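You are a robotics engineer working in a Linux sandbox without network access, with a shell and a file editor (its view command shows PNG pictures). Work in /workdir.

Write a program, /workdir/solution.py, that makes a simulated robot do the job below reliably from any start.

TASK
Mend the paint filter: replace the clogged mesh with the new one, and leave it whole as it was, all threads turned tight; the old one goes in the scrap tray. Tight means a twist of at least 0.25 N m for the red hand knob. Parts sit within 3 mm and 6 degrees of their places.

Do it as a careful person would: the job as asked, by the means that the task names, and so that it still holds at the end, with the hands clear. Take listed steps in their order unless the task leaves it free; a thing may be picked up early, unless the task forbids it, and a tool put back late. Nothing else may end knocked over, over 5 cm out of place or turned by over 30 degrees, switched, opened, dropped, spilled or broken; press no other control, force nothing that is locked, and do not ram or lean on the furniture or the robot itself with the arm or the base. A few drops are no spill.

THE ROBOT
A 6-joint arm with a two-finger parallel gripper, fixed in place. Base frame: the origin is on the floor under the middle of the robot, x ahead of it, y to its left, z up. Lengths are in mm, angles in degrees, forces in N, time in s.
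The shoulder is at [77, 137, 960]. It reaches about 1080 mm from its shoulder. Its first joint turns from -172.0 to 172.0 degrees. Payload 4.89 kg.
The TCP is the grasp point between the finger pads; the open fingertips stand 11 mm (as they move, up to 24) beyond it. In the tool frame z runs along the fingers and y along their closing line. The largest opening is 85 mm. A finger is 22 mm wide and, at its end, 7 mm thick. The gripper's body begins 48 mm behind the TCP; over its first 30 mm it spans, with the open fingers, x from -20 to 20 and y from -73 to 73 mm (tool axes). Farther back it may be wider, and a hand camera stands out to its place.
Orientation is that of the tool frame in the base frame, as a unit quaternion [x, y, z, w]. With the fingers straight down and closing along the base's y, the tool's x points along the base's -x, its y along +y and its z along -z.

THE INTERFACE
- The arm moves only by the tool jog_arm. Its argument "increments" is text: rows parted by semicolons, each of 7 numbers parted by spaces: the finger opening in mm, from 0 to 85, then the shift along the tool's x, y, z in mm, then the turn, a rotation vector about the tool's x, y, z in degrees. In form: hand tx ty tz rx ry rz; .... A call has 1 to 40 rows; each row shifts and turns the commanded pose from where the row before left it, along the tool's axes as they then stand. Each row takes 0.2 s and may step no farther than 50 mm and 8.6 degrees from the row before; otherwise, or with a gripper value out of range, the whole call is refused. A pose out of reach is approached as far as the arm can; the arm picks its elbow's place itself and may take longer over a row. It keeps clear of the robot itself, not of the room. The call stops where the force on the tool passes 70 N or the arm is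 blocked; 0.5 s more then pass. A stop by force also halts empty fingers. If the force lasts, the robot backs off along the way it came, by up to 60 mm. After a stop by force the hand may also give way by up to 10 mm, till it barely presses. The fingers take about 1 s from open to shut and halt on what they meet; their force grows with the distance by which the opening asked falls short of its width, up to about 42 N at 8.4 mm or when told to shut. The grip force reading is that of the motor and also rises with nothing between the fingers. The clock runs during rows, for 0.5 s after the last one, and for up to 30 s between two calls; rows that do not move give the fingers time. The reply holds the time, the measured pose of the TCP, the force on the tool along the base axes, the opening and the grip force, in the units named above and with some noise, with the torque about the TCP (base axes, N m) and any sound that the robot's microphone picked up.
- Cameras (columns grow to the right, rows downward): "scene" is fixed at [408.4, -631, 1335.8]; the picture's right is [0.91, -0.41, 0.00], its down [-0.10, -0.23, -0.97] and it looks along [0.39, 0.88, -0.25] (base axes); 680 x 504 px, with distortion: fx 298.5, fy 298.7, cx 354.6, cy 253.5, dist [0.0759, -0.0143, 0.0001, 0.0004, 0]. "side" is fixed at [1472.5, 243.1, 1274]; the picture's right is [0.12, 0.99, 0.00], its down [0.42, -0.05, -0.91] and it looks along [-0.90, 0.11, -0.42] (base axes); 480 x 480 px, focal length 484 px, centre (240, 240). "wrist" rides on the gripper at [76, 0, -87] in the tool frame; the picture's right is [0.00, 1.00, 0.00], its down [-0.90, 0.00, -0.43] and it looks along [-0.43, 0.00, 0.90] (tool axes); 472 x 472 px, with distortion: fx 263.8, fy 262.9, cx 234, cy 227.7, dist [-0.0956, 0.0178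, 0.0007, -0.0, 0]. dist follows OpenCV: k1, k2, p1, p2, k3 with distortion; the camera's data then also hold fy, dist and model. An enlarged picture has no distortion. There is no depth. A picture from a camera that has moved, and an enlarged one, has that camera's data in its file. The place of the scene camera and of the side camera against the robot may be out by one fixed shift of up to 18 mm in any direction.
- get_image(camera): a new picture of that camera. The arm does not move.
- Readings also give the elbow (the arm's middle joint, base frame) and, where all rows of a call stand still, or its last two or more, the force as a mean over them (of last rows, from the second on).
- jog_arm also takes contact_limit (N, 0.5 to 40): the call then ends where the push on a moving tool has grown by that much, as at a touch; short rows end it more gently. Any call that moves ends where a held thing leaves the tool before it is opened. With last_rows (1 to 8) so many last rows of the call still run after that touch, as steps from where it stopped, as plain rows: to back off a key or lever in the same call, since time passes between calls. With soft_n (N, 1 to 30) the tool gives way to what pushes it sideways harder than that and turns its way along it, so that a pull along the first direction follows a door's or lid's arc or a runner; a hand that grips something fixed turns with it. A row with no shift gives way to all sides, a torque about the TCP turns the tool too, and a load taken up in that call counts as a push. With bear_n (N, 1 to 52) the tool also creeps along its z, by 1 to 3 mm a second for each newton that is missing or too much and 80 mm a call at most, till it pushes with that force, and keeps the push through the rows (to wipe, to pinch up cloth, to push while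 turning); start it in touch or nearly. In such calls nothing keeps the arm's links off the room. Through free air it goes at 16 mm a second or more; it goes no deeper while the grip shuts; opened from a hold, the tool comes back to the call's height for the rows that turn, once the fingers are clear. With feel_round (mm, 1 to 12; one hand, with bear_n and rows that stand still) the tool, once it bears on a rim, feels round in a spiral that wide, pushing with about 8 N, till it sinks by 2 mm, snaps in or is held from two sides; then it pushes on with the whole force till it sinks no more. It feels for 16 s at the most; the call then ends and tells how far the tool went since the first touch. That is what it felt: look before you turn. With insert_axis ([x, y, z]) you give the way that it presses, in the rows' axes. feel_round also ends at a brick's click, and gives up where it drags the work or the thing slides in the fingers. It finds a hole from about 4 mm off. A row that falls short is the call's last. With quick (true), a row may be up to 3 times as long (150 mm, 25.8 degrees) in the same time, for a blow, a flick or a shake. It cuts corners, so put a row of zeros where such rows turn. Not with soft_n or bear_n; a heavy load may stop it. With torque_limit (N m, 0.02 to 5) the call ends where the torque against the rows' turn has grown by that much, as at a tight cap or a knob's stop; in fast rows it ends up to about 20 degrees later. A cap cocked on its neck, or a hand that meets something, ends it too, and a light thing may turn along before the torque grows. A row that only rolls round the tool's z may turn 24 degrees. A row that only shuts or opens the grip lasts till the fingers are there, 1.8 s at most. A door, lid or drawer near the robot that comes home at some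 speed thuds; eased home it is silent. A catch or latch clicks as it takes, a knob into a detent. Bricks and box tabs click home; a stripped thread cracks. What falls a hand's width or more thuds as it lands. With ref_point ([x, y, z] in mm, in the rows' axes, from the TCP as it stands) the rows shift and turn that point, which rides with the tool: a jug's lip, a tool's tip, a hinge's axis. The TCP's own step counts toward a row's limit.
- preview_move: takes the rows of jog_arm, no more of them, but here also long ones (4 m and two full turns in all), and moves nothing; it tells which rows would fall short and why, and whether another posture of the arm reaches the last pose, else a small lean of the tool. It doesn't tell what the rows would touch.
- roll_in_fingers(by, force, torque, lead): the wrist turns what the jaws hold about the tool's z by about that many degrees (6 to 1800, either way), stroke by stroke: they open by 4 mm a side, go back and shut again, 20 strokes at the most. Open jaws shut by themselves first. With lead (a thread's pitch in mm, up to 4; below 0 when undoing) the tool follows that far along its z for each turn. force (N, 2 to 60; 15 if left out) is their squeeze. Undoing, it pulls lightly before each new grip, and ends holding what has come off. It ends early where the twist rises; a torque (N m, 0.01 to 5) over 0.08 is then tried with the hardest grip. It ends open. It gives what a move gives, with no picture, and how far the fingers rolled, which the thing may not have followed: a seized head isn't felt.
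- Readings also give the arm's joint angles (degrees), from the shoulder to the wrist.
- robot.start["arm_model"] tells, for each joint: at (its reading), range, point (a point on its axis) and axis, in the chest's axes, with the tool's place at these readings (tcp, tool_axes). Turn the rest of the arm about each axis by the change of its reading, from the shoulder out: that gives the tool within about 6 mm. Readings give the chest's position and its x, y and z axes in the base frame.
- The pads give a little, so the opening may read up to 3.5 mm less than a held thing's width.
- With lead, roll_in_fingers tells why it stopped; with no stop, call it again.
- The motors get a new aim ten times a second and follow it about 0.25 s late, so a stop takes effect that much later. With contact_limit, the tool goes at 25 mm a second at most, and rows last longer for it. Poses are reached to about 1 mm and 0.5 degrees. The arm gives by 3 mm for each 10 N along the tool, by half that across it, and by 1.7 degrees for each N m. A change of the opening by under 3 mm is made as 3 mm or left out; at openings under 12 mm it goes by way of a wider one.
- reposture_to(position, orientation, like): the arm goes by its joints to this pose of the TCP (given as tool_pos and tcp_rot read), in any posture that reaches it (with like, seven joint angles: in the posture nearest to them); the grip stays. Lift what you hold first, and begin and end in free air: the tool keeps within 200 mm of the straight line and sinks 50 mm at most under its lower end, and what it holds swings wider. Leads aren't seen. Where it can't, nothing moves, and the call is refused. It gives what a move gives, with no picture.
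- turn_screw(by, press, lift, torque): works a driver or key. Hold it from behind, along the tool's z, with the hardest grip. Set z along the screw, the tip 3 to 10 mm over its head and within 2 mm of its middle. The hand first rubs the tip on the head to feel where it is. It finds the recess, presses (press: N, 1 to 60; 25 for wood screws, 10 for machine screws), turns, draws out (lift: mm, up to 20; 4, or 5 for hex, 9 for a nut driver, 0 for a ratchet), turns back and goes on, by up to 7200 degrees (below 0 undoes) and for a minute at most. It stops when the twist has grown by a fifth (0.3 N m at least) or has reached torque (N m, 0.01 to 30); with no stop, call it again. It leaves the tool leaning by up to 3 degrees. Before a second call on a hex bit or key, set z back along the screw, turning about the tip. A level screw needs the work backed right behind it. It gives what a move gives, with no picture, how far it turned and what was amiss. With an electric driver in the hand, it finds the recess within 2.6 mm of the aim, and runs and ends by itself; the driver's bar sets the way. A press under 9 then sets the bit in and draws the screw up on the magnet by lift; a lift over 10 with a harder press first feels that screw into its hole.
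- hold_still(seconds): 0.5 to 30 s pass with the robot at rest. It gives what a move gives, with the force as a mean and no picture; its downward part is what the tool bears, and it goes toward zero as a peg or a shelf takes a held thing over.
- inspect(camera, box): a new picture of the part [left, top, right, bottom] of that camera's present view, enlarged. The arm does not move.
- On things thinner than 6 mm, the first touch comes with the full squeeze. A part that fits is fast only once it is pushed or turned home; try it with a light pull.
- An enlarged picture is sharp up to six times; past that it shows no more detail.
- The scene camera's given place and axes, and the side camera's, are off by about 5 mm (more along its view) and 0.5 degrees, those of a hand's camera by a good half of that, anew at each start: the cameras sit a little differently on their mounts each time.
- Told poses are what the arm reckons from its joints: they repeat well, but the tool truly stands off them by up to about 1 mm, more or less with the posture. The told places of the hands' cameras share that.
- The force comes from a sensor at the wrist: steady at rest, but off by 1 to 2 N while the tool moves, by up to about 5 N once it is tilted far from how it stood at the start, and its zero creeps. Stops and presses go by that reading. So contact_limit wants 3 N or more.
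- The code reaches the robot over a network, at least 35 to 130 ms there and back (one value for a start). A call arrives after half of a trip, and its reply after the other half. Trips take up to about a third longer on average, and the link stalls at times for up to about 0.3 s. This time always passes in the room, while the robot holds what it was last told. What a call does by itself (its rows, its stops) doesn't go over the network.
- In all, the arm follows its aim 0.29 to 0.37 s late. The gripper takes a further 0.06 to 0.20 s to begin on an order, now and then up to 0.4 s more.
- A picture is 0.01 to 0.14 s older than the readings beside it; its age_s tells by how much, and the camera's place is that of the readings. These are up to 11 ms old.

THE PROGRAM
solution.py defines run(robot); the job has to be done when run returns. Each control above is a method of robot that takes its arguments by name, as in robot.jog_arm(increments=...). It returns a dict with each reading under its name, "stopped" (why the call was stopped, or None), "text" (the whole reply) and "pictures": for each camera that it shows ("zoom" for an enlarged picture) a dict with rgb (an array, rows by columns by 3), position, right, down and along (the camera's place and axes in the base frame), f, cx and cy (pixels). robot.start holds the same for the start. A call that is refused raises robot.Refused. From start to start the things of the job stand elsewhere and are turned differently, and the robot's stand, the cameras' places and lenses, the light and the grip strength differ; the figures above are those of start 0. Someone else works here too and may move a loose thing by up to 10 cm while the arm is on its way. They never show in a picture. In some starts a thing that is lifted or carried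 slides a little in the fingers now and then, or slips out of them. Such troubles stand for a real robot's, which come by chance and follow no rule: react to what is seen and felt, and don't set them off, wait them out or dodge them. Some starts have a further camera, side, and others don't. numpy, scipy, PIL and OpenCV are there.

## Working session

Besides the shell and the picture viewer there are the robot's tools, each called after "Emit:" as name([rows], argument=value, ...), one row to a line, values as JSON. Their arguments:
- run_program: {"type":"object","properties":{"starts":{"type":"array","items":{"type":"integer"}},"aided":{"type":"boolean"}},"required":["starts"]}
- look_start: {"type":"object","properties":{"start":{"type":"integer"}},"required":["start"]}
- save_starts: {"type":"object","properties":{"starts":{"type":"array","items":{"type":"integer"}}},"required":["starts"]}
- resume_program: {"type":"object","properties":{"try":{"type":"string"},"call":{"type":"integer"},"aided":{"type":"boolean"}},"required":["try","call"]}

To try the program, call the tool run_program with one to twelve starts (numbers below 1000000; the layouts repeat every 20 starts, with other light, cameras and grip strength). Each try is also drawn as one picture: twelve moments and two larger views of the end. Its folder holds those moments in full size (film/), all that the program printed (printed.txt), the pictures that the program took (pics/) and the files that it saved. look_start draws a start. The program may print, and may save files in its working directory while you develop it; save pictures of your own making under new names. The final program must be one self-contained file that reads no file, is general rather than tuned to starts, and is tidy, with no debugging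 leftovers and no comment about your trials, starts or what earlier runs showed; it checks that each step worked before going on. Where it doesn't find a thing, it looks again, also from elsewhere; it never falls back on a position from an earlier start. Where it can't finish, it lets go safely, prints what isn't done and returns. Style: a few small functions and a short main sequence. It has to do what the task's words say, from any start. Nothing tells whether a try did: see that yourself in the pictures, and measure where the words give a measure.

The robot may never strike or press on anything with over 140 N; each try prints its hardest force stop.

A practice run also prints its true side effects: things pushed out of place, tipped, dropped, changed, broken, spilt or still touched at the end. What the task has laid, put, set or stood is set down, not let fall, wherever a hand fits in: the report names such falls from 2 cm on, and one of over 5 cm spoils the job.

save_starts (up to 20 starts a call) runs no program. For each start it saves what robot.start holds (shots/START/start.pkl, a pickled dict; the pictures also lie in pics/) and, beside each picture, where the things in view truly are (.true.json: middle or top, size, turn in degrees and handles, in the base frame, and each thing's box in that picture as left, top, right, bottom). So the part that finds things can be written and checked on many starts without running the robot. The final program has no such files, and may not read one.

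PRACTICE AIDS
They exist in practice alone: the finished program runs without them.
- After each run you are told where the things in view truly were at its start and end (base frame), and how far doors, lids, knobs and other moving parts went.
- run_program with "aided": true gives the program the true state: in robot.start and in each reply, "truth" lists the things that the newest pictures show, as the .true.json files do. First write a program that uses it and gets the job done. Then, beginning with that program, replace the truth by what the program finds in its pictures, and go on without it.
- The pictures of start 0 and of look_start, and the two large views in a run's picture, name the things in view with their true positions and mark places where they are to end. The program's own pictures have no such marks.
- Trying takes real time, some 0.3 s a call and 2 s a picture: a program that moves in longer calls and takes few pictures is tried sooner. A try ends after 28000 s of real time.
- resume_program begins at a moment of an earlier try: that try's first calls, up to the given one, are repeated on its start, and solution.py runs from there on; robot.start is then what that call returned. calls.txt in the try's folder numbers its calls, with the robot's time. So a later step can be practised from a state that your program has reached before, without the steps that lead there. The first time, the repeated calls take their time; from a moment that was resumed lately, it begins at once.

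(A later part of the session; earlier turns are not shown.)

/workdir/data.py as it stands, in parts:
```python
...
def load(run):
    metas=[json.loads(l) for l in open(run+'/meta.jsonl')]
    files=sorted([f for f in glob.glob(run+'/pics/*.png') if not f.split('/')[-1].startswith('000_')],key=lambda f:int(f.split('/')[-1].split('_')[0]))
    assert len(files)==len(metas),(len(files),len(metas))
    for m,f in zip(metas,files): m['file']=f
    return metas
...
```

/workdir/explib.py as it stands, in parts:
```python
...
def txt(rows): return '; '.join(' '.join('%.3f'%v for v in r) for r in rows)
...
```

View /workdir/runs/012_start8/film.png

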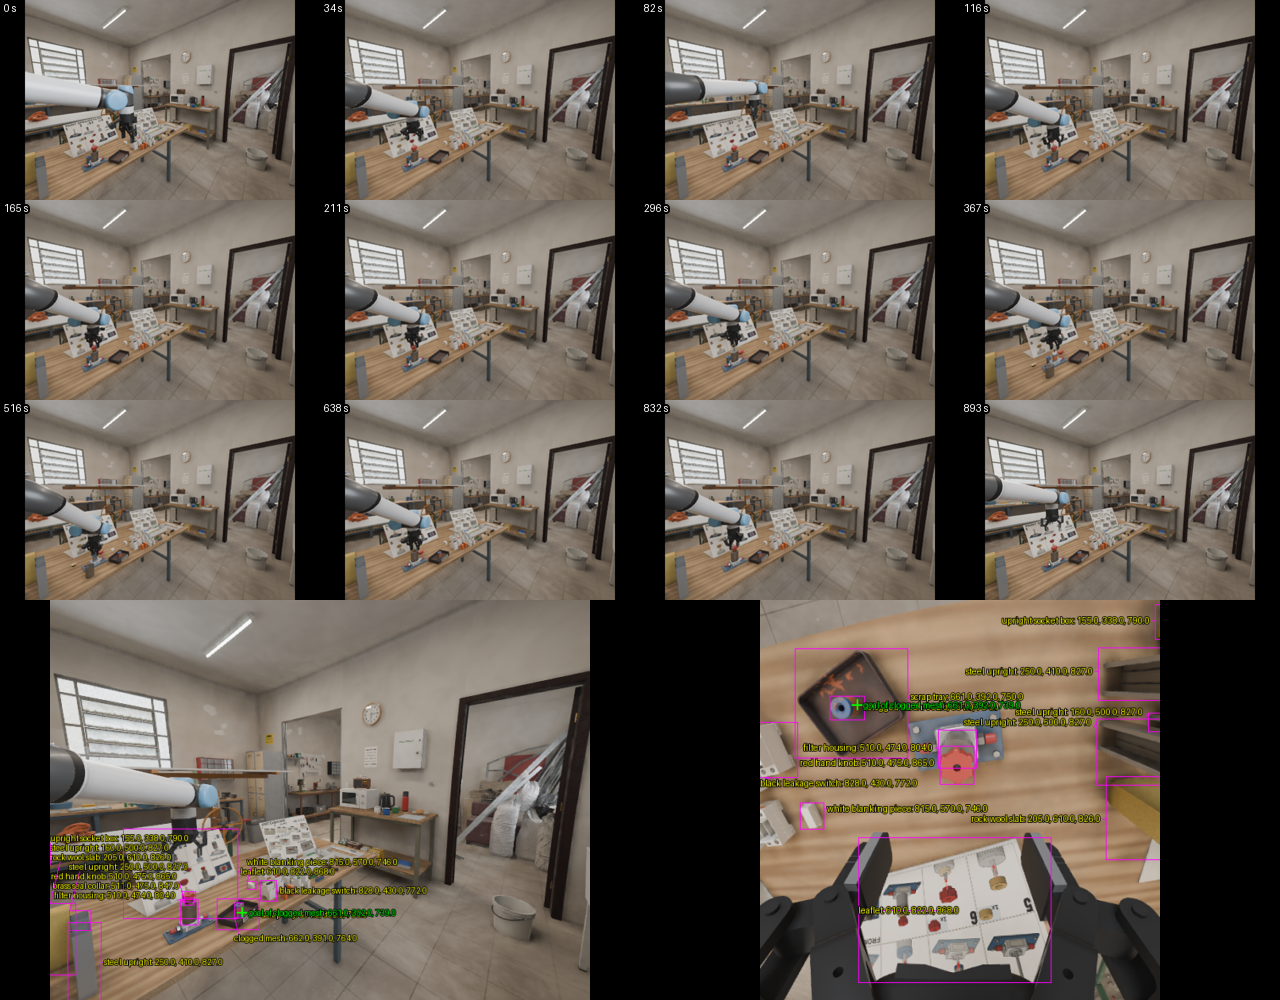

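```bash
cd /workdir && sed -n '1,95p' runs/012_start8/log.txt | cut -c1-190; cat runs/012_start8/printed.txt | head -30
```

```text
2 2s place_filter/find_knob [ 555.9   68.  1179.7] tilt 0.1 j6 -7.7 F [ 0.   0.  -0.2] T -0.04 w 85.2  
3 4s place_filter/find_knob [ 510.6  260.  1179.9] tilt 0.2 j6 -14.8 F [-0.1 -0.4 -0.2] T -0.02 w 85.2  
5    SEE red knob ok [513.8 476.8 884. ] off [1.5 4.3 4.2] turn [ 0.1 -0.  -0.1] sc 0.57 q 0.91 err [3.8 1.8 7. ]
6 8s place_filter [ 514.1  477.1 1054.2] tilt 0.3 j6 -0.3 F [ 0.  -0.3 -0.1] T -0.02 w 85.2  
7    SEE red knob ok [513.3 476.6 882.9] off [-0.5 -0.2 -1. ] turn [ 0.2  0.2 -0.2] sc 0.52 q 0.87 err [3.3 1.6 5.9]
8 11s place_filter [513.8 476.6 993.5] tilt 0.3 j6 -0.3 F [ 0.4 -0.1  0.5] T -0.01 w 85.2  
9    SEE red knob ok [513.3 476.1 882.4] off [-0.1 -0.4 -0.5] turn [ 0.1  0.2 -0.1] sc 0.53 q 0.89 err [3.2 1.2 5.4]
10 16s place_filter [513.8 476.8 993.3] tilt 0.0 j6 129.9 F [ 0.4 -0.3  0.1] T -0.02 w 85.2  
11    SEE red knob ok [510.9 474.3 882.7] off [-2.4 -1.8  0.3] turn [-0.1 -0.4 -0.1] sc 0.61 q 0.90 err [ 0.9 -0.7  5.7]
12 19s place_filter [511.  474.4 938.4] tilt 0.2 j6 129.8 F [ 0.  -0.4  0.3] T 0.01 w 85.2  
13    SEE red knob ok [510.3 474.4 882.7] off [-0.5  0.1 -0. ] turn [-0.1 -0.4 -0.1] sc 0.61 q 0.91 err [ 0.4 -0.6  5.7]
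14 28s place_filter [511.1 475.  939. ] tilt 0.0 j6 -130.1 F [0.2 0.2 0. ] T -0.01 w 85.2  
15    SEE red knob ok [510.2 477.2 882.5] off [-0.1  2.8 -0.2] turn [-0.3 -0.  -0.2] sc 0.59 q 0.89 err [0.2 2.1 5.5]
16 34s place_filter [510.4 477.  938.7] tilt 0.1 j6 0.3 F [ 0.4 -0.1  0.2] T -0.02 w 85.2  
17    SEE red knob ok [513.3 475.9 882.4] off [ 3.1 -1.3 -0.1] turn [ 0.1  0.2 -0.1] sc 0.55 q 0.87 err [3.3 0.9 5.4]
18 37s place_filter/feel_height/set_fingers [510.4 477.  938.7] tilt 0.1 j6 0.3 F [ 0.2 -0.1  0.5] T -0.01 w 0.0  
19 40s place_filter/feel_height [511.4 475.5 920.3] tilt 0.1 j6 0.1 F [0.3 0.2 0.4] T 0.0 w 0.0  
20 47s place_filter/feel_height/rise [511.3 475.4 900.4] tilt 0.1 j6 0.1 F [0.4 0.2 0.7] T 0.01 w 0.0 stopped in row 32: the force on the tool changed by as much  
21 48s place_filter/feel_height/rise [511.3 475.8 961.1] tilt 0.1 j6 0.1 F [ 0.1  0.  -0.2] T -0.02 w 0.0  
22 50s place_filter/feel_height/set_fingers [511.3 475.8 960.7] tilt 0.1 j6 0.1 F [ 0.1  0.1 -0.1] T -0.02 w 85.2  
   CAL [511.5 475.9 875.7] [1.52, -4.0, 5.58, 0.13, -0.21, -0.11]
23 58s survey/fly [ 591.   603.6 1093.3] tilt 0.3 j6 161.2 F [ 0.1 -0.3 -0.3] T -0.02 w 85.2  
25 62s survey/fly [ 504.8  505.  1093.5] tilt 0.3 j6 114.3 F [0.4 0.3 0.1] T 0.0 w 85.2  
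27 65s survey/fly [ 385.4  556.3 1093.5] tilt 0.1 j6 80.1 F [ 0.3 -0.1  0.2] T -0.01 w 85.2  
29 70s survey/fly [ 482.4  469.5 1093.9] tilt 0.2 j6 23.4 F [-0.1  0.1  0.1] T -0.02 w 85.2  
31 74s survey/fly [ 430.8  350.  1093.6] tilt 0.3 j6 -29.0 F [ 0.6 -0.1  0.1] T -0.01 w 85.2  
33 78s survey/fly [ 517.7  446.9 1093.3] tilt 0.2 j6 -69.8 F [ 0.3 -0.5  0. ] T -0.02 w 85.2  
35 82s survey/fly [ 637.3  394.2 1093.8] tilt 0.2 j6 -123.9 F [ 0.2 -0.2 -0.3] T -0.03 w 85.2  
37 85s survey/fly [ 540.8  481.7 1094.2] tilt 0.2 j6 -158.1 F [0.3 0.  0.3] T -0.03 w 85.2  
   places scrap tray [(0.59, [661.0, 393.0]), (0.22, [465.0, 749.0]), (0.19, [784.0, 430.0]), (0.19, [571.0, 767.0]), (0.17, [535.0, 445.0]), (0.17, [379.0, 507.0])]
39 94s pick_out/look_at/fly [ 593.6  378.3 1094.1] tilt 0.1 j6 -168.3 F [0.2 0.2 0.1] T -0.01 w 85.2  
40    SEE scrap tray ok [662.7 393.1 756.5] off [ 1.9  0.5 -7.2] turn [-0.8  0.7 20.8] sc 0.61 q 0.84 err [ 1.5  0.9 -8.5]
   places new mesh [(0.48, [488.0, 537.0]), (0.14, [576.0, 766.0]), (0.12, [845.0, 355.0]), (0.11, [891.0, 568.0]), (0.11, [710.0, 778.0]), (0.1, [459.0, 724.0])]
41 100s pick_out/look_at/fly [ 486.3  536.3 1093.8] tilt 0.2 j6 -151.6 F [ 0.4 -0.3 -0.1] T 0.0 w 85.2  
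42    SEE new mesh ok [487.3 536.2 784. ] off [-0.3 -0.7  0.3] turn [-0.1  0.  -0.1] sc 0.58 q 0.92 err [ 1.3  0.1 -1. ]
## Done: find the filter, the tray and the new mesh
   PLAN red knob [511.5 475.9 884.7] roll -25 tilt 0 gap 52
43 102s pick/reach_for/set_fingers [ 486.5  536.2 1093.9] tilt 0.2 j6 -151.6 F [ 0.3 -0.4 -0.2] T 0.0 w 54.5  
44 108s pick/reach_for/travel/fly [ 511.9  476.4 1094. ] tilt 0.4 j6 -25.3 F [0.1 0.2 0. ] T -0.01 w 54.5  
45 111s pick/reach_for/travel [511.6 475.6 918.7] tilt 0.4 j6 -25.4 F [ 0.3 -0.1  0.2] T 0.0 w 54.5  
46    SEE red knob ok [511.3 475.7 875.6] off [-0.2 -0.1 -0.1] turn [-0.3 -0.1  0. ] sc 0.54 q 0.89 err [ 1.3  0.7 -1.4]
47 114s pick/reach_for [511.5 475.8 908.4] tilt 0.6 j6 -25.2 F [ 0.2 -0.1  0.3] T 0.02 w 54.5  
48 116s pick/reach_for [511.6 475.6 884.7] tilt 0.6 j6 -25.2 F [-0.1  0.   0.1] T 0.02 w 54.5  
49    SEE red knob ok [511.2 475.8 875.7] off [-0.1  0.   0.1] turn [-0.1 -0.  -0.1] sc 0.53 q 0.89 err [ 1.2  0.7 -1.3]
50 118s pick/unscrew/regrip_knob/set_fingers [511.6 475.6 884.7] tilt 0.6 j6 -25.2 F [-0.1 -0.3  0.2] T 0.01 w 54.5  
51    SEE red knob ok [511.2 475.8 875.6] off [-0.   0.  -0.1] turn [-0.1 -0.1 -0.3] sc 0.54 q 0.88 err [ 1.2  0.8 -1.4]
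52 122s pick/unscrew/regrip_knob/spin [511.6 475.7 884.9] tilt 0.3 j6 155.1 F [ 0.  -0.1  0.2] T -0.01 w 54.5  
53 123s pick/unscrew/regrip_knob [511.6 475.7 884.9] tilt 0.3 j6 155.1 F [0.  0.  0.1] T -0.02 w 54.5  
54 124s pick/unscrew/regrip_knob/close_on/set_fingers [511.2 475.9 885. ] tilt 0.3 j6 155.0 F [-1.9  1.1  0.7] T -0.01 w 36.9  
55 127s pick/unscrew/turn_knob/spin [510.8 476.3 885. ] tilt 0.2 j6 143.3 F [-3.1  2.6  2.8] T -0.06 w 36.9  
56 131s pick/unscrew/turn_knob/spin [511.7 475.4 885.9] tilt 0.2 j6 -170.1 F [-1.7 -4.1  0.7] T -0.04 w 36.9  
57 133s pick/unscrew/regrip_knob/set_fingers [511.7 475.4 885.9] tilt 0.2 j6 -170.3 F [ 0.2 -0.5  0. ] T -0.01 w 54.5  
58    SEE red knob ok [511.4 476.1 876.5] off [-0.3  0.7  0.1] turn [ -0.   -0.  -34.9] sc 0.56 q 0.87 err [ 1.4  1.1 -1.5]
59 138s pick/unscrew/regrip_knob/spin [511.8 475.7 885.4] tilt 0.3 j6 129.9 F [-0.2 -0.2  0.1] T -0.02 w 54.5  
60 139s pick/unscrew/regrip_knob [511.8 475.7 885.4] tilt 0.3 j6 129.8 F [-0.3 -0.3  0.2] T -0.02 w 54.5  
61 141s pick/unscrew/regrip_knob/close_on/set_fingers [510.5 476.  885.7] tilt 0.3 j6 129.8 F [-3.6  0.2  1.6] T -0.01 w 36.9  
62 143s pick/unscrew/turn_knob/spin [510.2 476.1 885.7] tilt 0.4 j6 118.0 F [-3.5  0.9  0.8] T -0.04 w 36.9  
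63 147s pick/unscrew/turn_knob/spin [511.3 475.2 887.1] tilt 0.2 j6 -170.1 F [-3.  -2.7  1.1] T -0.05 w 36.9  
64 149s pick/unscrew/regrip_knob/set_fingers [512.3 475.8 887. ] tilt 0.2 j6 -170.1 F [-0.2 -0.1  0. ] T -0.01 w 54.5  
65    SEE red knob ok [511.3 476.  877.7] off [-0.5  1.5 -0.3] turn [ -0.    0.  -95.6] sc 0.56 q 0.88 err [ 1.3  1.  -1.3]
66 154s pick/unscrew/regrip_knob/spin [512.1 475.8 887.1] tilt 0.1 j6 130.4 F [0.2 0.1 0. ] T -0.01 w 54.5  
67 155s pick/unscrew/regrip_knob [512.1 475.8 887.1] tilt 0.1 j6 130.3 F [0.3 0.  0.2] T -0.02 w 54.5  
68 157s pick/unscrew/regrip_knob/close_on/set_fingers [510.5 476.1 887.5] tilt 0.3 j6 130.3 F [-3.8 -0.6  2.9] T 0.0 w 36.4  
69 159s pick/unscrew/turn_knob/spin [510.3 476.1 887.6] tilt 0.5 j6 118.3 F [-3.3  0.3  2.6] T -0.05 w 36.4  
70 163s pick/unscrew/turn_knob/spin [511.3 475.3 888.2] tilt 0.2 j6 -169.8 F [-1.8 -4.4  1. ] T -0.04 w 36.4  
71 165s pick/unscrew/regrip_knob/set_fingers [511.3 475.2 888.1] tilt 0.3 j6 -169.9 F [ 0.  -0.5  0.3] T 0.0 w 53.6  
72    SEE red knob ok [511.3 475.9 878.8] off [-0.3  1.4  0.4] turn [   0.    -0.1 -155.5] sc 0.55 q 0.87 err [ 1.3  0.9 -1.2]
73 170s pick/unscrew/regrip_knob/spin [511.8 476.4 888.3] tilt 0.2 j6 130.4 F [ 0.   0.  -0.2] T 0.0 w 53.6  
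74 171s pick/unscrew/regrip_knob [511.7 476.  887.3] tilt 0.2 j6 130.3 F [-0.1  0.   0.1] T -0.01 w 53.6  
75 173s pick/unscrew/regrip_knob/close_on/set_fingers [510.7 476.3 887.6] tilt 0.3 j6 130.3 F [-3.8  0.   1. ] T -0.02 w 36.9  
76 175s pick/unscrew/turn_knob/spin [510.3 476.3 887.7] tilt 0.2 j6 118.6 F [-4.2  0.1  0.9] T -0.06 w 36.9  
77 179s pick/unscrew/turn_knob/spin [511.8 475.2 888.4] tilt 0.3 j6 -169.8 F [-2.2 -4.4  0.7] T -0.05 w 36.4  
78 181s pick/unscrew/regrip_knob/set_fingers [511.8 475.2 888.4] tilt 0.3 j6 -169.8 F [ 0.2 -0.2  0. ] T -0.01 w 54.5  
79    SEE red knob ok [511.5 476.1 879.8] off [-0.4  1.6  0.2] turn [  0.    0.1 144.5] sc 0.56 q 0.88 err [ 1.4  1.1 -1.2]
80 186s pick/unscrew/regrip_knob/spin [511.9 476.3 888.4] tilt 0.3 j6 130.3 F [ 0.  -0.1  0.3] T -0.01 w 54.5  
81 187s pick/unscrew/regrip_knob [511.9 476.3 888.4] tilt 0.3 j6 130.2 F [ 0.4 -0.2  0.5] T 0.0 w 54.5  
82 189s pick/unscrew/regrip_knob/close_on/set_fingers [510.6 476.6 889.6] tilt 0.4 j6 130.2 F [-4.1 -0.3  1.7] T 0.0 w 36.9  
83 192s pick/unscrew/turn_knob/spin [510.2 476.5 889.6] tilt 0.4 j6 118.3 F [-3.5 -0.3  2.6] T -0.07 w 36.9  
84 195s pick/unscrew/turn_knob/spin [511.8 475.5 890.7] tilt 0.2 j6 -170.3 F [-1.9 -6.2  1. ] T -0.05 w 36.9  
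85 197s pick/unscrew/regrip_knob/set_fingers [511.8 475.5 890.7] tilt 0.3 j6 -170.3 F [ 0.3 -0.6  0. ] T -0.01 w 54.5  
86    SEE red knob ok [511.3 476.2 880.7] off [-0.6  1.7 -0.2] turn [ 0.   0.  84.8] sc 0.55 q 0.88 err [ 1.3  1.2 -1.3]
87 202s pick/unscrew/regrip_knob/spin [511.9 476.4 890.7] tilt 0.2 j6 130.0 F [-0.1 -0.2  0.1] T 0.0 w 54.5  
88 203s pick/unscrew/regrip_knob [511.9 476.4 889.5] tilt 0.2 j6 130.0 F [-0.2  0.1  0. ] T 0.01 w 54.5  
89 205s pick/unscrew/regrip_knob/close_on/set_fingers [510.5 476.4 889.6] tilt 0.3 j6 129.9 F [-4.1 -0.6  1. ] T 0.0 w 36.4  
90 207s pick/unscrew/turn_knob/spin [510.2 476.4 889.7] tilt 0.3 j6 118.1 F [-4.4 -0.6  0.8] T -0.05 w 36.4  
91 211s pick/unscrew/turn_knob/spin [511.7 475.4 891.1] tilt 0.2 j6 -170.1 F [-1.6 -3.3  0.8] T -0.05 w 36.4  
92 213s pick/unscrew/rise [511.7 475.4 891.1] tilt 0.2 j6 -170.1 F [-1.7 -2.4 -8.9] T -0.01 w 36.4  
93 215s pick/unscrew/rise [511.7 475.4 891.1] tilt 0.2 j6 -170.1 F [-3.6 -3.8  0.1] T -0.01 w 36.4  
94 217s pick/unscrew/regrip_knob/set_fingers [511.7 475.3 891.1] tilt 0.2 j6 -170.1 F [-0.4 -0.2  0.1] T 0.0 w 53.6  
95    SEE red knob ok [511.4 476.1 881.7] off [-0.6  1.6 -0.4] turn [-0.1 -0.  24.8] sc 0.55 q 0.89 err [ 1.4  1.1 -1.3]
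96 222s pick/unscrew/regrip_knob/spin [512.  475.6 890.8] tilt 0.0 j6 130.0 F [-0.3 -0.4  0. ] T 0.0 w 53.6  
97 223s pick/unscrew/regrip_knob [511.8 476.1 891.2] tilt 0.0 j6 130.0 F [ 0.  -0.1 -0.3] T -0.01 w 53.6  
98 224s pick/unscrew/regrip_knob/close_on/set_fingers [510.4 476.3 891.4] tilt 0.2 j6 130.0 F [-3.4 -0.2  1.1] T 0.0 w 36.4  
99 227s pick/unscrew/turn_knob/spin [510.1 476.4 891.5] tilt 0.2 j6 118.0 F [-4.2 -0.5  0.6] T -0.06 w 36.4  
100 231s pick/unscrew/turn_knob/spin [511.7 475.5 892.6] tilt 0.2 j6 -170.0 F [-1.7 -3.1  0.3] T -0.05 w 36.9  
```

```bash
cd /workdir && python3 -c "
import json,glob
f=sorted(glob.glob('shots/8/pics/*wrist*.true.json')+glob.glob('shots/8/*true.json')+glob.glob('shots/8/pics/*scene*.true.json'))
print(f)
for t in json.load(open(f[0])) if isinstance(json.load(open(f[0])),list) else json.load(open(f[0])).values():
    print(str(t)[:400])
" | head -30; cat explib.py | head -60; cat mk.sh
```

```text
['shots/8/pics/000_scene.true.json', 'shots/8/pics/000_wrist.true.json']
0.0
[{'name': 'new mesh', 'centre': [486.0, 536.0, 760.0], 'size': [30.0, 30.0, 50.0], 'yaw': 88.0, 'tilt': 0, 'foot_top_z': [735.0, 785.0], 'box': [153, 391, 167, 413]}, {'name': 'filter housing', 'centre': [510.0, 475.0, 804.0], 'size': [48.0, 48.0, 74.0], 'yaw': 0.0, 'tilt': 0, 'foot_top_z': [767.0, 841.0], 'box': [164, 377, 186, 409]}, {'name': 'brass seal collar', 'centre': [510.0, 475.0, 847.0],
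import numpy as np, time
from scipy.spatial.transform import Rotation as R
np.set_printoptions(precision=2,suppress=True,linewidth=150)
def pose(r):
    return np.array(r['tool_pos'],float), R.from_quat(r['tcp_rot'])
DOWN=R.from_quat([0,1,0,0])
yaw=lambda a:R.from_euler('z',a,degrees=True)*DOWN
def rows_to(p0,r0,p1,r1,hand,step=45,turn=8):
    rv=(r0.inv()*r1).as_rotvec()
    n=int(max(1,np.ceil(np.linalg.norm(p1-p0)/step),np.ceil(np.degrees(np.linalg.norm(rv))/turn)))
    rows=[];r=r0
    for i in range(n):
        d=r.inv().apply((p1-p0)/n)
        rows.append([hand,*d,*np.degrees(rv/n)])
        r=r*R.from_rotvec(rv/n)
    return rows
def txt(rows): return '; '.join(' '.join('%.3f'%v for v in r) for r in rows)
class E:
    def __init__(s,robot,hand=85):
        s.r=robot; s.st=robot.start; s.hand=hand; s.cams=dict(robot.start.get('pictures') or {})
    def show(s,tag,full=False):
        st=s.st
        p,r=pose(st)
        known=('time_s','tool_pos','tcp_rot','ft_force','wrist_torque','gripper_width','gripper_force','joint angles','elbow','joints allow','chest')
        extra=[l for l in st['text'].split('\n') if not l.startswith(known)]
        print(tag,'t',st['time_s'],p,'rot',np.degrees((r*DOWN.inv()).as_rotvec()),'F',st['ft_force'],'T',st['wrist_torque'],'w',st['gripper_width'],st['gripper_force'],(st['stopped'] or '')[:60],[x for x in extra if not x.startswith('stopped in')])
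    def jog(s,rows,tag='jog',**k):
        s.st=s.r.jog_arm(increments=txt(rows),**k); s.show(tag); return s.st
    def go(s,p,r=None,hand=None,step=45,still=0,**k):
        if hand is not None: s.hand=hand
        p0,r0=pose(s.st)
        rows=rows_to(p0,r0,np.array(p,float),r0 if r is None else r,s.hand,step)+[[s.hand,0,0,0,0,0,0]]*still
        return s.jog(rows,'go %s'%np.array(p,float),**k)
    def grip(s,w,n=1):
        s.hand=w; return s.jog([[w,0,0,0,0,0,0]]*n,'grip %g'%w)
    def call(s,name,**k):
        s.st=getattr(s.r,name)(**k); s.show(name+str(k)); return s.st
    def truth(s,r=None):
        for t in (r or s.st).get('truth',[]):
            if any(w in t['name'] for w in ('mesh','knob','collar','housing','spacer','white r','ring','bush','cap')): print('    ',t['name'],t.get('centre'),t.get('size'),t.get('yaw'),t.get('tilt'),t.get('foot_top_z'))
    def zoomat(s,cam,P,half):
        if cam=='wrist' or cam not in s.cams: s.cams[cam]=s.r.get_image(camera=cam)['pictures'][cam]
        c=s.cams[cam]
        d=np.array(P)-c['position']; z=d@c['along']
        u=c['cx']+c['f']*d@c['right']/z; v=c['cy']+c['f']*d@c['down']/z; h=c['f']*half/z
        r=s.r.inspect(camera=cam,box=[int(np.clip(q,0,c['rgb'].shape[1-i%2])) for i,q in enumerate([u-h,v-h,u+h,v+h])]); s.truth(r); return r
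#!/bin/bash
cat explib.py - > solution.py
```

```bash
cd /workdir && ./mk.sh <<'EOF'
def run(robot):
    f=open('exp.txt','w')
    def P(*a): print(*a,file=f,flush=True)
    def jog(rows,**k):
        r=robot.jog_arm(increments=txt(rows),**k); return r
    def line(tag,r):
        known=('time_s','tool_pos','tcp_rot','ft_force','wrist_torque','gripper_width','gripper_force','joint angles','elbow','joints allow','chest')
        extra=[l for l in r['text'].split('\n') if not l.startswith(known)]
        P(tag,'j6',r['joint angles'][6],'T',r['wrist_torque'],'F',r['ft_force'],'w',r['gripper_width'],r['tool_pos'],extra)
    def look():
        r=robot.get_image(camera='wrist')
        P([t for t in r.get('truth',[]) if 'knob' in t['name']])
    look()
    for k in range(16):
        line('undo',jog([[24,0,0,0,0,0,-1],[24,0,0,0,0,0,0]]))
    line('undo',jog([[24,0,0,0,0,0,-8]]*8))
    look()
    line('do',jog([[24,0,0,0,0,0,5]]*4))
    high=0
    for k in range(70):
        r=jog([[24,0,0,0,0,0,1]]*2+[[24,0,0,0,0,0,0]]*2); line('do',r)
        high=high+1 if r['wrist_torque'][2]>.85 else 0
        if high>=2 or r['wrist_torque'][2]>1.2 or r['joint angles'][6]>215: break
    look()
    line('open',jog([[54,0,0,0,0,0,0]]))
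    look()
    line('shut',jog([[24,0,0,0,0,0,0]]))
    for k in range(30):
        line('undo',jog([[24,0,0,0,0,0,-1]]*2+[[24,0,0,0,0,0,0]]))
    line('undo',jog([[24,0,0,0,0,0,-8]]*20))
    look()
    r=robot.roll_in_fingers(by=400,force=30,torque=.45,lead=1.25); line('roll',r)
    look()
    line('shut',jog([[24,0,0,0,0,0,0]]))
    for k in range(12):
        line('undo',jog([[24,0,0,0,0,0,-1]]*2+[[24,0,0,0,0,0,0]]))
EOF
```

```text
(no output)
```

Emit:
resume_program(try="012_start8", call=54, aided=true)

```text
start 8: the program ran to its end; ended at 361 s after 141 calls; force stops 0; side effects: pf knob is still touched; picture: runs/013_start8/film.png
truly, at the start (base frame, mm): new mesh middle [486.0, 536.0, 760.0], turned 88.0 degrees; filter housing middle [510.0, 475.0, 804.0], turned 0.0 degrees; brass seal collar middle [510.0, 475.0, 847.0], turned 0.0 degrees; red hand knob middle [510.0, 475.0, 865.0], turned 0.0 degrees; scrap tray top [661.0, 392.0, 739.0], turned 21.0 degrees
truly, at the end (base frame, mm): new mesh middle [486.0, 536.0, 760.0], turned 88.0 degrees; filter housing middle [510.0, 475.0, 804.0], turned 0.0 degrees; brass seal collar middle [510.0, 475.0, 847.0], turned 0.0 degrees; red hand knob middle [510.0, 475.0, 865.0], turned -9.0 degrees; scrap tray top [661.0, 392.0, 739.0], turned 21.0 degrees; scrap tray middle [661.0, 392.0, 750.0], turned 21.0 degrees; steel upright middle [250.0, 500.0, 827.0], turned 0.0 degrees; steel upright middle [250.0, 410.0, 827.0], turned 0.0 degrees; black leakage switch middle [828.0, 430.0, 772.0], turned 0.0 degrees; rock wool slab middle [205.0, 610.0, 826.0], turned 0.0 degrees; white blanking piece middle [815.0, 570.0, 746.0], turned 0.0 degrees; steel upright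 middle [160.0, 500.0, 827.0], turned 0.0 degrees; leaflet middle [610.0, 822.0, 868.0], turned 11.0 degrees; steel upright middle [160.0, 410.0, 827.0], turned 0.0 degrees; upright socket box middle [155.0, 338.0, 790.0], turned 0.0 degrees; orange surge cartridge middle [865.0, 350.0, 760.0], turned 0.0 degrees
```

```bash
cd /workdir; cut -c1-330 runs/013_start8/exp.txt | awk '{print NR": "$0}' | sed 's/\[\]$//' | cut -c1-330
```

```text
1: [{'name': 'red hand knob', 'centre': [510.0, 475.0, 865.0], 'size': [41.0, 36.0, 24.0], 'yaw': 0.0, 'tilt': 0, 'foot_top_z': [853.0, 877.0]}]
2: undo j6 154.2 T [-0.05, 0.04, -0.12] F [-2.8, 2.7, 2.4] w 36.9 [511.0, 476.3, 885.0] 
3: undo j6 153.3 T [-0.02, -0.01, -0.1] F [-3.2, 2.5, 2.5] w 36.9 [511.0, 476.4, 885.0] 
4: undo j6 152.4 T [0.02, 0.02, -0.1] F [-3.1, 2.2, 2.6] w 36.9 [511.0, 476.4, 885.0] 
5: undo j6 151.2 T [-0.01, 0.01, -0.11] F [-3.1, 2.4, 2.7] w 36.9 [510.9, 476.4, 885.0] 
6: undo j6 150.3 T [-0.06, 0.01, -0.09] F [-3.0, 2.7, 2.7] w 36.9 [510.9, 476.4, 885.0] 
7: undo j6 149.4 T [-0.02, 0.05, -0.1] F [-2.8, 2.5, 2.4] w 36.9 [510.9, 476.4, 885.0] 
8: undo j6 148.2 T [-0.02, 0.06, -0.08] F [-2.7, 2.5, 2.6] w 36.9 [510.9, 476.4, 885.0] 
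9: undo j6 147.3 T [-0.04, 0.04, -0.07] F [-2.8, 2.6, 2.2] w 36.9 [510.8, 476.4, 885.0] 
10: undo j6 146.4 T [-0.04, 0.03, -0.07] F [-3.0, 2.6, 2.4] w 36.9 [510.8, 476.4, 885.0] 
11: undo j6 145.1 T [-0.02, 0.04, -0.08] F [-2.9, 2.6, 2.7] w 36.9 [510.8, 476.4, 885.0] 
12: undo j6 144.2 T [-0.05, 0.02, -0.07] F [-5.4, 0.5, 3.0] w 36.9 [510.8, 476.5, 885.1] 
13: undo j6 143.3 T [-0.06, 0.0, -0.06] F [-5.6, 0.5, 2.9] w 36.9 [510.7, 476.5, 885.1] 
14: undo j6 142.3 T [-0.03, 0.01, -0.06] F [-5.5, 0.3, 3.3] w 36.9 [510.7, 476.5, 885.1] 
15: undo j6 141.1 T [-0.01, 0.01, -0.06] F [-5.5, 0.0, 2.9] w 36.9 [510.7, 476.5, 885.1] 
16: undo j6 140.2 T [0.03, 0.06, -0.04] F [-5.2, 0.0, 2.9] w 36.9 [510.7, 476.5, 885.1] 
17: undo j6 139.2 T [-0.01, 0.05, -0.04] F [-5.2, 0.2, 3.0] w 36.9 [510.6, 476.5, 885.1] 
18: undo j6 75.2 T [0.08, -0.01, -0.06] F [-10.7, -1.5, 4.5] w 36.9 [509.3, 475.8, 885.3] 
19: [{'name': 'red hand knob', 'centre': [510.0, 475.0, 865.0], 'size': [41.0, 36.0, 24.0], 'yaw': 80.0, 'tilt': 0, 'foot_top_z': [853.0, 877.0]}]
20: do j6 95.0 T [-0.04, -0.07, 0.02] F [-9.4, 0.6, 3.5] w 36.9 [509.7, 476.1, 885.2] 
21: do j6 97.1 T [0.01, -0.04, 0.02] F [-9.6, -0.2, 3.4] w 36.9 [509.8, 476.1, 885.2] ['mean force: [-9.74, 0.01, 3.58]']
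22: do j6 98.8 T [-0.01, -0.07, 0.01] F [-9.9, -0.1, 3.8] w 36.9 [509.8, 476.1, 885.2] ['mean force: [-9.9, 0.06, 3.75]']
23: do j6 101.0 T [0.04, -0.07, 0.01] F [-9.8, -0.3, 3.7] w 36.9 [509.6, 476.5, 885.2] ['mean force: [-9.63, -0.19, 3.74]']
24: do j6 103.0 T [0.0, -0.02, 0.02] F [-7.1, 1.8, 3.0] w 36.9 [509.6, 476.5, 885.2] ['mean force: [-7.2, 2.06, 3.18]']
25: do j6 105.1 T [0.01, -0.06, 0.01] F [-7.3, 2.0, 3.0] w 36.9 [509.7, 476.5, 885.2] ['mean force: [-7.07, 2.12, 3.15]']
26: do j6 106.8 T [0.03, -0.03, 0.01] F [-5.7, -0.1, 2.9] w 36.9 [509.7, 476.5, 885.2] ['mean force: [-5.62, -0.1, 2.98]']
27: do j6 109.1 T [0.02, -0.01, 0.02] F [-5.5, -0.2, 3.0] w 36.9 [509.8, 476.5, 885.2] ['mean force: [-5.58, -0.21, 2.88]']
28: do j6 111.0 T [0.02, 0.03, 0.02] F [-5.4, -0.3, 2.9] w 36.9 [509.8, 476.5, 885.2] ['mean force: [-5.54, -0.38, 2.94]']
29: do j6 113.2 T [-0.01, -0.02, 0.01] F [-5.7, -0.1, 2.9] w 36.9 [509.9, 476.6, 885.2] ['mean force: [-5.62, -0.23, 2.93]']
30: do j6 115.0 T [0.03, 0.03, 0.03] F [-5.3, -0.4, 3.0] w 36.9 [509.9, 476.6, 885.2] ['mean force: [-5.41, -0.23, 2.97]']
31: do j6 117.1 T [-0.02, 0.0, 0.02] F [-5.6, 0.1, 3.1] w 36.9 [510.0, 476.6, 885.1] ['mean force: [-5.41, 0.02, 3.04]']
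32: do j6 119.0 T [-0.02, -0.02, 0.02] F [-5.7, -0.1, 3.1] w 36.9 [510.0, 476.6, 885.1] ['mean force: [-5.69, -0.07, 3.03]']
33: do j6 121.1 T [-0.01, 0.01, 0.03] F [-5.4, -0.2, 3.0] w 36.9 [510.1, 476.6, 885.1] ['mean force: [-5.44, -0.09, 2.8]']
34: do j6 122.9 T [-0.03, -0.02, 0.02] F [-5.6, 0.1, 3.0] w 36.9 [510.1, 476.6, 885.1] ['mean force: [-5.45, -0.01, 2.69]']
35: do j6 125.0 T [0.02, -0.05, 0.03] F [-5.7, -0.4, 3.0] w 36.9 [510.2, 476.2, 885.1] ['mean force: [-5.58, -0.34, 2.92]']
36: do j6 127.0 T [0.05, 0.0, 0.02] F [-5.6, -0.6, 2.8] w 36.9 [510.3, 476.2, 885.1] ['mean force: [-5.58, -0.48, 2.67]']
37: do j6 128.9 T [0.01, -0.04, 0.02] F [-5.9, -0.3, 3.0] w 36.9 [510.3, 476.2, 885.1] ['mean force: [-5.77, -0.29, 2.77]']
38: do j6 131.1 T [0.02, -0.02, 0.03] F [-5.6, -0.4, 2.9] w 36.9 [510.4, 476.2, 885.1] ['mean force: [-5.68, -0.34, 2.91]']
39: do j6 132.9 T [0.06, 0.02, 0.05] F [-5.4, -0.7, 3.1] w 36.9 [510.4, 476.2, 885.1] ['mean force: [-5.45, -0.58, 3.06]']
40: do j6 135.1 T [0.02, 0.0, 0.03] F [-5.5, -0.5, 2.9] w 36.9 [510.5, 476.2, 885.1] ['mean force: [-5.54, -0.54, 3.22]']
41: do j6 136.9 T [0.06, 0.0, 0.04] F [-5.6, -0.6, 3.2] w 36.9 [510.5, 476.1, 885.1] ['mean force: [-5.62, -0.47, 3.13]']
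42: do j6 139.1 T [-0.04, -0.02, 0.03] F [-5.6, -0.1, 2.7] w 36.9 [510.6, 476.1, 885.1] ['mean force: [-5.64, -0.09, 2.85]']
43: do j6 140.9 T [-0.06, 0.01, 0.02] F [-5.4, 0.1, 2.8] w 36.9 [510.6, 476.1, 885.1] ['mean force: [-5.57, -0.15, 2.96]']
44: do j6 142.8 T [-0.01, 0.04, 0.04] F [-5.3, -0.3, 3.0] w 36.9 [510.7, 476.1, 885.0] ['mean force: [-5.42, -0.31, 2.87]']
45: do j6 144.8 T [0.01, -0.04, 0.04] F [-5.7, -0.4, 2.3] w 36.9 [510.7, 476.1, 885.0] ['mean force: [-5.48, -0.45, 2.68]']
46: do j6 146.8 T [0.03, -0.03, 0.05] F [-5.6, -0.5, 2.9] w 36.9 [510.8, 476.3, 885.0] ['mean force: [-5.69, -0.4, 2.76]']
47: do j6 148.9 T [0.04, -0.02, 0.06] F [-5.6, -0.6, 3.0] w 36.9 [510.9, 476.3, 885.0] ['mean force: [-5.68, -0.42, 3.03]']
48: do j6 150.9 T [-0.02, 0.04, 0.06] F [-2.7, 2.0, 2.4] w 36.9 [510.9, 476.2, 885.0] ['mean force: [-2.98, 2.24, 2.33]']
49: do j6 152.9 T [-0.05, 0.01, 0.09] F [-3.1, 2.2, 2.1] w 36.9 [510.9, 476.2, 885.0] ['mean force: [-3.11, 2.03, 2.13]']
50: do j6 154.8 T [-0.04, 0.01, 0.1] F [-3.2, 2.0, 1.9] w 36.9 [511.0, 476.2, 885.0] ['mean force: [-3.13, 1.82, 2.08]']
51: do j6 156.7 T [-0.02, 0.03, 0.11] F [-3.0, 1.9, 2.4] w 36.9 [511.0, 476.1, 885.0] ['mean force: [-2.91, 1.93, 2.25]']
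52: do j6 158.7 T [-0.05, 0.0, 0.12] F [-2.7, 2.2, 2.8] w 36.9 [511.1, 476.1, 885.0] ['mean force: [-2.41, 1.93, 2.75]']
53: do j6 160.8 T [-0.02, 0.0, 0.13] F [-1.2, 0.1, 2.4] w 36.9 [511.1, 476.1, 885.0] ['mean force: [-0.88, 0.19, 2.65]']
54: do j6 162.9 T [-0.03, 0.07, 0.16] F [-0.6, 0.2, 2.8] w 36.9 [511.2, 476.1, 885.0] ['mean force: [-0.76, 0.14, 2.7]']
55: do j6 164.8 T [-0.01, 0.03, 0.17] F [-0.3, 0.2, 2.8] w 36.9 [511.2, 476.0, 885.0] ['mean force: [-0.8, -0.04, 2.82]']
56: do j6 166.6 T [-0.12, -0.07, 0.17] F [-0.9, -0.3, 4.0] w 36.9 [511.2, 476.0, 885.0] ['mean force: [-0.33, -0.23, 3.14]']
57: do j6 168.8 T [-0.31, -0.26, 0.24] F [1.3, 1.5, 0.7] w 36.9 [511.3, 476.0, 884.9] ['mean force: [-0.01, -0.37, 2.96]']
58: do j6 170.6 T [0.05, 0.35, 0.15] F [1.5, -1.7, 3.7] w 36.9 [511.3, 476.0, 884.9] ['mean force: [-0.12, -0.04, 3.02]']
59: do j6 172.6 T [0.09, 0.29, 0.12] F [1.6, -2.1, 1.0] w 36.9 [511.3, 476.0, 884.8] ['mean force: [0.36, -0.05, 1.22]']
60: do j6 174.7 T [-0.26, 0.11, 0.32] F [2.3, -1.2, 0.2] w 36.9 [511.6, 475.8, 884.7] ['mean force: [0.28, -0.34, 0.71]']
61: do j6 175.2 T [-0.49, -0.16, 0.27] F [0.2, 3.1, 0.1] w 36.9 [511.7, 475.7, 884.6] ['mean force: [-1.44, 2.49, 0.58]']
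62: do j6 175.3 T [0.01, 0.25, 0.09] F [-5.3, 7.4, 0.2] w 36.9 [511.8, 475.6, 884.5] ['mean force: [-5.05, 7.03, 0.5]']
63: do j6 175.3 T [-0.14, 0.16, 0.11] F [-4.8, 8.8, 0.0] w 36.9 [511.8, 475.5, 884.5] ['mean force: [-6.79, 9.19, 0.73]']
64: do j6 175.4 T [-0.17, 0.1, 0.13] F [-10.1, 14.1, 0.0] w 36.9 [511.8, 475.4, 884.4] ['mean force: [-10.15, 14.07, 0.54]']
65: do j6 175.2 T [0.0, -0.21, 0.15] F [-11.9, 19.9, 0.0] w 37.2 [512.1, 475.1, 884.2] ['mean force: [-10.97, 20.28, 0.19]']
66: do j6 175.4 T [-0.14, 0.15, 0.07] F [-13.7, 22.3, 1.1] w 37.2 [512.2, 474.9, 884.1] ['mean force: [-13.07, 22.56, 0.56]']
67: do j6 175.3 T [0.06, 0.15, 0.13] F [-14.8, 27.7, 0.0] w 37.2 [512.2, 474.8, 884.0] ['mean force: [-16.29, 27.03, 0.65]']
68: do j6 175.5 T [0.13, 0.1, 0.09] F [-20.9, 30.4, 1.9] w 37.6 [512.3, 474.6, 883.8] ['mean force: [-19.62, 31.14, 0.77]']
69: do j6 175.4 T [-0.01, 0.17, 0.13] F [-18.9, 34.7, 0.2] w 37.6 [512.3, 474.5, 883.8] ['mean force: [-20.21, 33.71, 0.14]']
70: do j6 175.7 T [0.23, -0.02, 0.1] F [-20.9, 39.6, 0.2] w 37.6 [512.2, 474.3, 883.7] ['mean force: [-20.8, 39.46, 0.13]']
71: do j6 175.7 T [0.16, 0.27, -0.01] F [-23.8, 44.4, 0.1] w 37.6 [512.4, 474.0, 883.3] ['mean force: [-24.21, 43.28, 0.16]']
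72: do j6 175.8 T [0.41, 0.1, 0.13] F [-26.7, 44.7, 0.5] w 37.2 [512.2, 474.2, 883.1] ['mean force: [-25.8, 45.74, 0.21]']
73: do j6 175.9 T [0.35, 0.1, 0.06] F [-29.1, 49.2, 0.1] w 37.2 [512.3, 473.9, 882.8] ['mean force: [-29.15, 49.05, -0.06]']
74: do j6 175.9 T [0.3, 0.19, -0.01] F [-28.4, 53.6, -0.2] w 37.2 [512.3, 473.8, 882.7] ['mean force: [-30.09, 52.11, -0.09]']
75: do j6 176.0 T [-0.06, -0.09, 0.07] F [-6.9, 10.2, 1.7] w 38.4 [512.0, 474.1, 882.6] ['stopped in row 3: the held thing left the tool; the commanded pose is now the measured one']
76: do j6 175.8 T [-0.04, 0.02, 0.0] F [-7.7, 16.4, 0.8] w 38.4 [512.3, 473.9, 882.8] ['mean force: [-7.82, 16.46, 0.68]']
77: do j6 175.4 T [-0.08, -0.1, 0.17] F [-11.3, 20.8, 0.4] w 38.8 [512.4, 473.7, 882.5] ['mean force: [-11.36, 20.93, 0.61]']
78: do j6 175.4 T [0.05, -0.18, 0.17] F [-12.9, 26.9, 0.5] w 38.8 [512.5, 473.6, 882.4] ['mean force: [-12.31, 26.84, 0.6]']
79: do j6 175.5 T [0.05, -0.14, 0.21] F [-13.8, 29.0, 0.7] w 38.8 [512.4, 473.6, 882.2] ['mean force: [-13.87, 29.14, 0.5]']
80: do j6 175.5 T [-0.04, -0.15, 0.13] F [-16.1, 34.3, 0.4] w 38.8 [512.5, 473.5, 882.2] ['mean force: [-16.09, 33.88, 0.31]']
81: do j6 175.8 T [-0.03, -0.01, 0.13] F [-17.1, 40.5, 0.1] w 38.8 [512.5, 473.3, 882.1] ['mean force: [-16.99, 40.04, 0.23]']
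82: do j6 175.6 T [0.08, -0.09, 0.06] F [-18.3, 42.2, 0.3] w 38.8 [512.5, 473.3, 881.9] ['mean force: [-18.2, 42.32, 0.25]']
83: do j6 175.7 T [0.17, 0.02, 0.12] F [-20.9, 46.1, 0.3] w 38.8 [512.6, 473.1, 881.7] ['mean force: [-21.22, 45.79, 0.35]']
84: do j6 175.7 T [0.2, 0.02, 0.17] F [-24.7, 50.9, 0.3] w 38.8 [512.6, 472.9, 881.3] ['mean force: [-24.57, 50.34, 0.35]']
85: do j6 175.7 T [0.2, 0.04, 0.12] F [-24.4, 55.2, 0.4] w 38.8 [512.6, 472.7, 881.1] ['mean force: [-23.99, 55.24, 0.38]']
86: do j6 175.8 T [-0.07, -0.11, 0.12] F [-5.1, 8.3, 1.8] w 39.6 [512.5, 473.0, 881.1] ['mean force: [-26.76, 57.97, -1.33]', 'stopped in row 4: the held thing left the tool; the commanded pose is now the measured one']
87: do j6 175.5 T [-0.31, -0.24, 0.2] F [-6.5, 14.9, 0.9] w 39.6 [512.5, 473.0, 881.1] ['mean force: [-6.19, 14.89, 0.91]']
88: do j6 175.4 T [-0.3, -0.23, 0.17] F [-7.1, 21.5, 0.4] w 39.6 [512.6, 472.9, 881.0] ['mean force: [-7.14, 20.69, 0.67]']
89: do j6 175.5 T [-0.04, -0.27, 0.26] F [-10.0, 22.9, 0.6] w 39.6 [512.7, 472.8, 880.8] ['mean force: [-9.5, 22.85, 0.48]']
90: do j6 175.6 T [-0.03, -0.15, 0.16] F [-12.8, 27.3, 0.8] w 39.6 [512.7, 472.7, 880.8] ['mean force: [-12.55, 27.17, 1.0]']
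91: [{'name': 'red hand knob', 'centre': [510.0, 475.0, 865.0], 'size': [41.0, 36.0, 24.0], 'yaw': -23.0, 'tilt': 0, 'foot_top_z': [853.0, 877.0]}]
92: open j6 175.6 T [0.07, -0.08, -0.04] F [-0.5, -0.7, 0.3] w 53.6 [512.6, 473.0, 880.8] ['mean force: [-0.53, -0.24, 0.36]']
93: [{'name': 'red hand knob', 'centre': [510.0, 475.0, 865.0], 'size': [41.0, 36.0, 24.0], 'yaw': -23.0, 'tilt': 0, 'foot_top_z': [853.0, 877.0]}]
94: shut j6 175.5 T [-0.06, -0.09, 0.04] F [0.3, -0.4, 0.2] w 39.6 [512.6, 473.0, 881.0] ['mean force: [-0.35, -0.69, 0.65]']
95: undo j6 174.8 T [-0.06, -0.09, -0.15] F [-9.5, 23.5, 0.5] w 39.6 [512.8, 472.9, 880.9] 
96: undo j6 173.5 T [-0.15, -0.07, -0.22] F [-7.7, 22.9, 0.4] w 39.2 [513.0, 473.1, 881.0] 
97: undo j6 171.5 T [0.15, -0.14, -0.47] F [-7.9, 26.2, -0.1] w 38.8 [513.2, 473.5, 881.1] 
98: undo j6 169.5 T [-0.04, -0.08, -0.43] F [-7.0, 25.9, 0.2] w 39.2 [513.2, 473.5, 881.1] 
99: undo j6 167.6 T [-0.01, 0.01, -0.4] F [-6.8, 26.7, -0.1] w 39.2 [513.1, 473.5, 881.2] 
100: undo j6 165.2 T [-0.06, -0.03, -0.37] F [-6.9, 26.1, 0.1] w 39.2 [513.1, 473.6, 881.2] 
101: undo j6 163.3 T [0.14, 0.12, -0.32] F [-7.3, 25.9, 0.5] w 39.2 [513.0, 473.5, 881.3] 
102: undo j6 161.3 T [0.07, 0.07, -0.32] F [-7.1, 25.8, 0.4] w 39.2 [513.0, 473.5, 881.3] 
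103: undo j6 159.3 T [0.08, 0.11, -0.25] F [-9.4, 23.7, 0.5] w 39.2 [513.0, 473.6, 881.3] 
104: undo j6 157.1 T [0.02, 0.03, -0.22] F [-9.7, 23.7, 0.7] w 39.2 [513.0, 473.5, 881.4] 
105: undo j6 154.9 T [0.01, 0.01, -0.19] F [-10.0, 23.6, 1.2] w 38.8 [512.9, 473.5, 881.5] 
106: undo j6 153.0 T [0.06, 0.0, -0.23] F [-10.0, 23.6, 0.6] w 38.8 [512.9, 473.5, 881.5] 
107: undo j6 150.7 T [0.04, -0.06, -0.18] F [-10.4, 23.7, 0.6] w 38.8 [512.8, 473.5, 881.6] 
108: undo j6 148.9 T [0.05, -0.05, -0.18] F [-10.4, 23.8, 0.8] w 38.8 [512.8, 473.5, 881.6] 
109: undo j6 146.9 T [0.25, 0.04, -0.18] F [-10.3, 23.2, 0.8] w 38.8 [512.8, 473.4, 881.5] 
110: undo j6 145.0 T [0.11, -0.02, -0.14] F [-10.1, 23.2, 0.9] w 38.8 [512.8, 473.4, 881.5] 
111: undo j6 142.9 T [0.07, -0.07, -0.13] F [-10.9, 23.1, 3.3] w 38.8 [512.7, 473.3, 881.5] 
112: undo j6 140.7 T [0.32, 0.12, -0.13] F [-10.7, 22.5, 2.7] w 38.8 [512.7, 473.3, 881.6] 
113: undo j6 138.7 T [0.31, 0.12, -0.13] F [-10.4, 22.5, 2.5] w 38.8 [512.6, 473.2, 881.6] 
114: undo j6 136.9 T [0.19, -0.06, -0.1] F [-10.6, 22.6, 2.4] w 38.8 [512.6, 473.1, 881.7] 
115: undo j6 134.8 T [0.23, 0.09, -0.08] F [-10.6, 22.8, 3.0] w 38.8 [512.5, 473.0, 881.7] 
116: undo j6 132.7 T [0.33, 0.07, -0.09] F [-10.6, 22.2, 2.6] w 38.8 [512.5, 472.9, 881.7] 
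117: undo j6 130.6 T [0.17, -0.06, -0.09] F [-10.5, 22.6, 2.6] w 38.8 [512.1, 472.7, 881.9] 
118: undo j6 128.8 T [0.26, 0.06, -0.1] F [-10.5, 22.6, 2.9] w 38.4 [512.1, 472.6, 881.9] 
119: undo j6 126.7 T [0.24, 0.19, -0.07] F [-12.6, 20.6, 3.1] w 38.4 [512.1, 472.6, 881.9] 
120: undo j6 124.6 T [0.31, 0.17, -0.06] F [-12.6, 20.1, 3.3] w 38.4 [512.2, 472.6, 881.9] 
121: undo j6 122.5 T [0.22, 0.15, -0.06] F [-12.8, 20.2, 3.6] w 38.4 [512.1, 472.3, 881.9] 
122: undo j6 120.5 T [0.1, -0.03, -0.08] F [-11.7, 18.5, 3.6] w 38.4 [512.1, 472.3, 881.9] 
123: undo j6 118.8 T [0.27, 0.12, -0.07] F [-11.4, 18.5, 3.0] w 38.4 [512.1, 472.2, 881.8] 
124: undo j6 116.6 T [0.17, -0.01, -0.07] F [-11.3, 18.1, 3.2] w 38.4 [512.3, 472.1, 881.6] 
125: undo j6 -43.1 T [0.25, -0.09, -0.12] F [-9.6, 26.6, 0.0] w 38.8 [512.6, 474.3, 881.0] 
126: [{'name': 'red hand knob', 'centre': [510.0, 475.0, 866.0], 'size': [41.0, 36.0, 24.0], 'yaw': -166.0, 'tilt': 0, 'foot_top_z': [854.0, 878.0]}]
127: roll j6 2.3 T [0.01, -0.04, 0.01] F [-0.1, -0.2, 0.5] w 57.2 [511.5, 472.8, 880.7] ['mean force: [-0.2, -0.16, 0.34]', 'fingers rolled: 209.0', 'strokes: 4', 'stopped: the twist at the wrist rose to the torque asked for']
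128: [{'name': 'red hand knob', 'centre': [510.0, 475.0, 865.0], 'size': [41.0, 36.0, 24.0], 'yaw': -33.0, 'tilt': 0, 'foot_top_z': [853.0, 877.0]}]
129: shut j6 2.5 T [-0.15, -0.25, -0.02] F [0.9, -0.6, 0.2] w 38.8 [511.5, 472.8, 880.8] ['mean force: [-0.17, -0.44, 0.56]']
130: undo j6 1.6 T [-0.37, -0.17, -0.5] F [0.2, 0.3, 0.3] w 38.8 [511.4, 472.9, 880.7] 
131: undo j6 -0.7 T [-0.06, 0.27, -0.51] F [-0.2, 0.9, -0.1] w 39.2 [511.4, 472.9, 880.6] 
132: undo j6 -2.9 T [-0.42, -0.31, -0.31] F [-2.9, 0.6, 2.3] w 39.2 [511.4, 472.9, 880.4] 
133: undo j6 -5.0 T [-0.35, -0.41, -0.26] F [-0.8, 0.3, 0.1] w 39.2 [511.4, 472.9, 880.3] 
134: undo j6 -7.1 T [-0.35, -0.38, -0.29] F [-3.7, 0.0, 2.5] w 39.2 [511.4, 472.8, 880.2] 
135: undo j6 -9.2 T [-0.39, -0.47, -0.26] F [-2.8, -0.4, 0.2] w 39.2 [511.4, 472.8, 880.2] 
136: undo j6 -11.2 T [-0.13, 0.1, -0.31] F [-2.4, -0.1, 1.3] w 39.2 [511.4, 472.8, 880.2] 
137: undo j6 -13.2 T [-0.33, -0.39, -0.17] F [-3.8, 0.1, 2.5] w 39.2 [511.4, 472.7, 880.2] 
138: undo j6 -15.1 T [0.04, 0.21, -0.26] F [0.8, -0.3, 0.1] w 39.2 [511.4, 472.8, 880.2] 
139: undo j6 -17.4 T [-0.31, -0.38, -0.16] F [-0.9, -0.1, 0.4] w 39.2 [511.4, 472.7, 880.2] 
140: undo j6 -19.4 T [-0.04, 0.15, -0.2] F [0.5, 0.4, 0.0] w 38.8 [511.4, 472.8, 880.2] 
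141: undo j6 -21.3 T [0.01, 0.11, -0.19] F [0.1, 0.0, 0.0] w 38.8 [511.5, 472.8, 880.2] 
```

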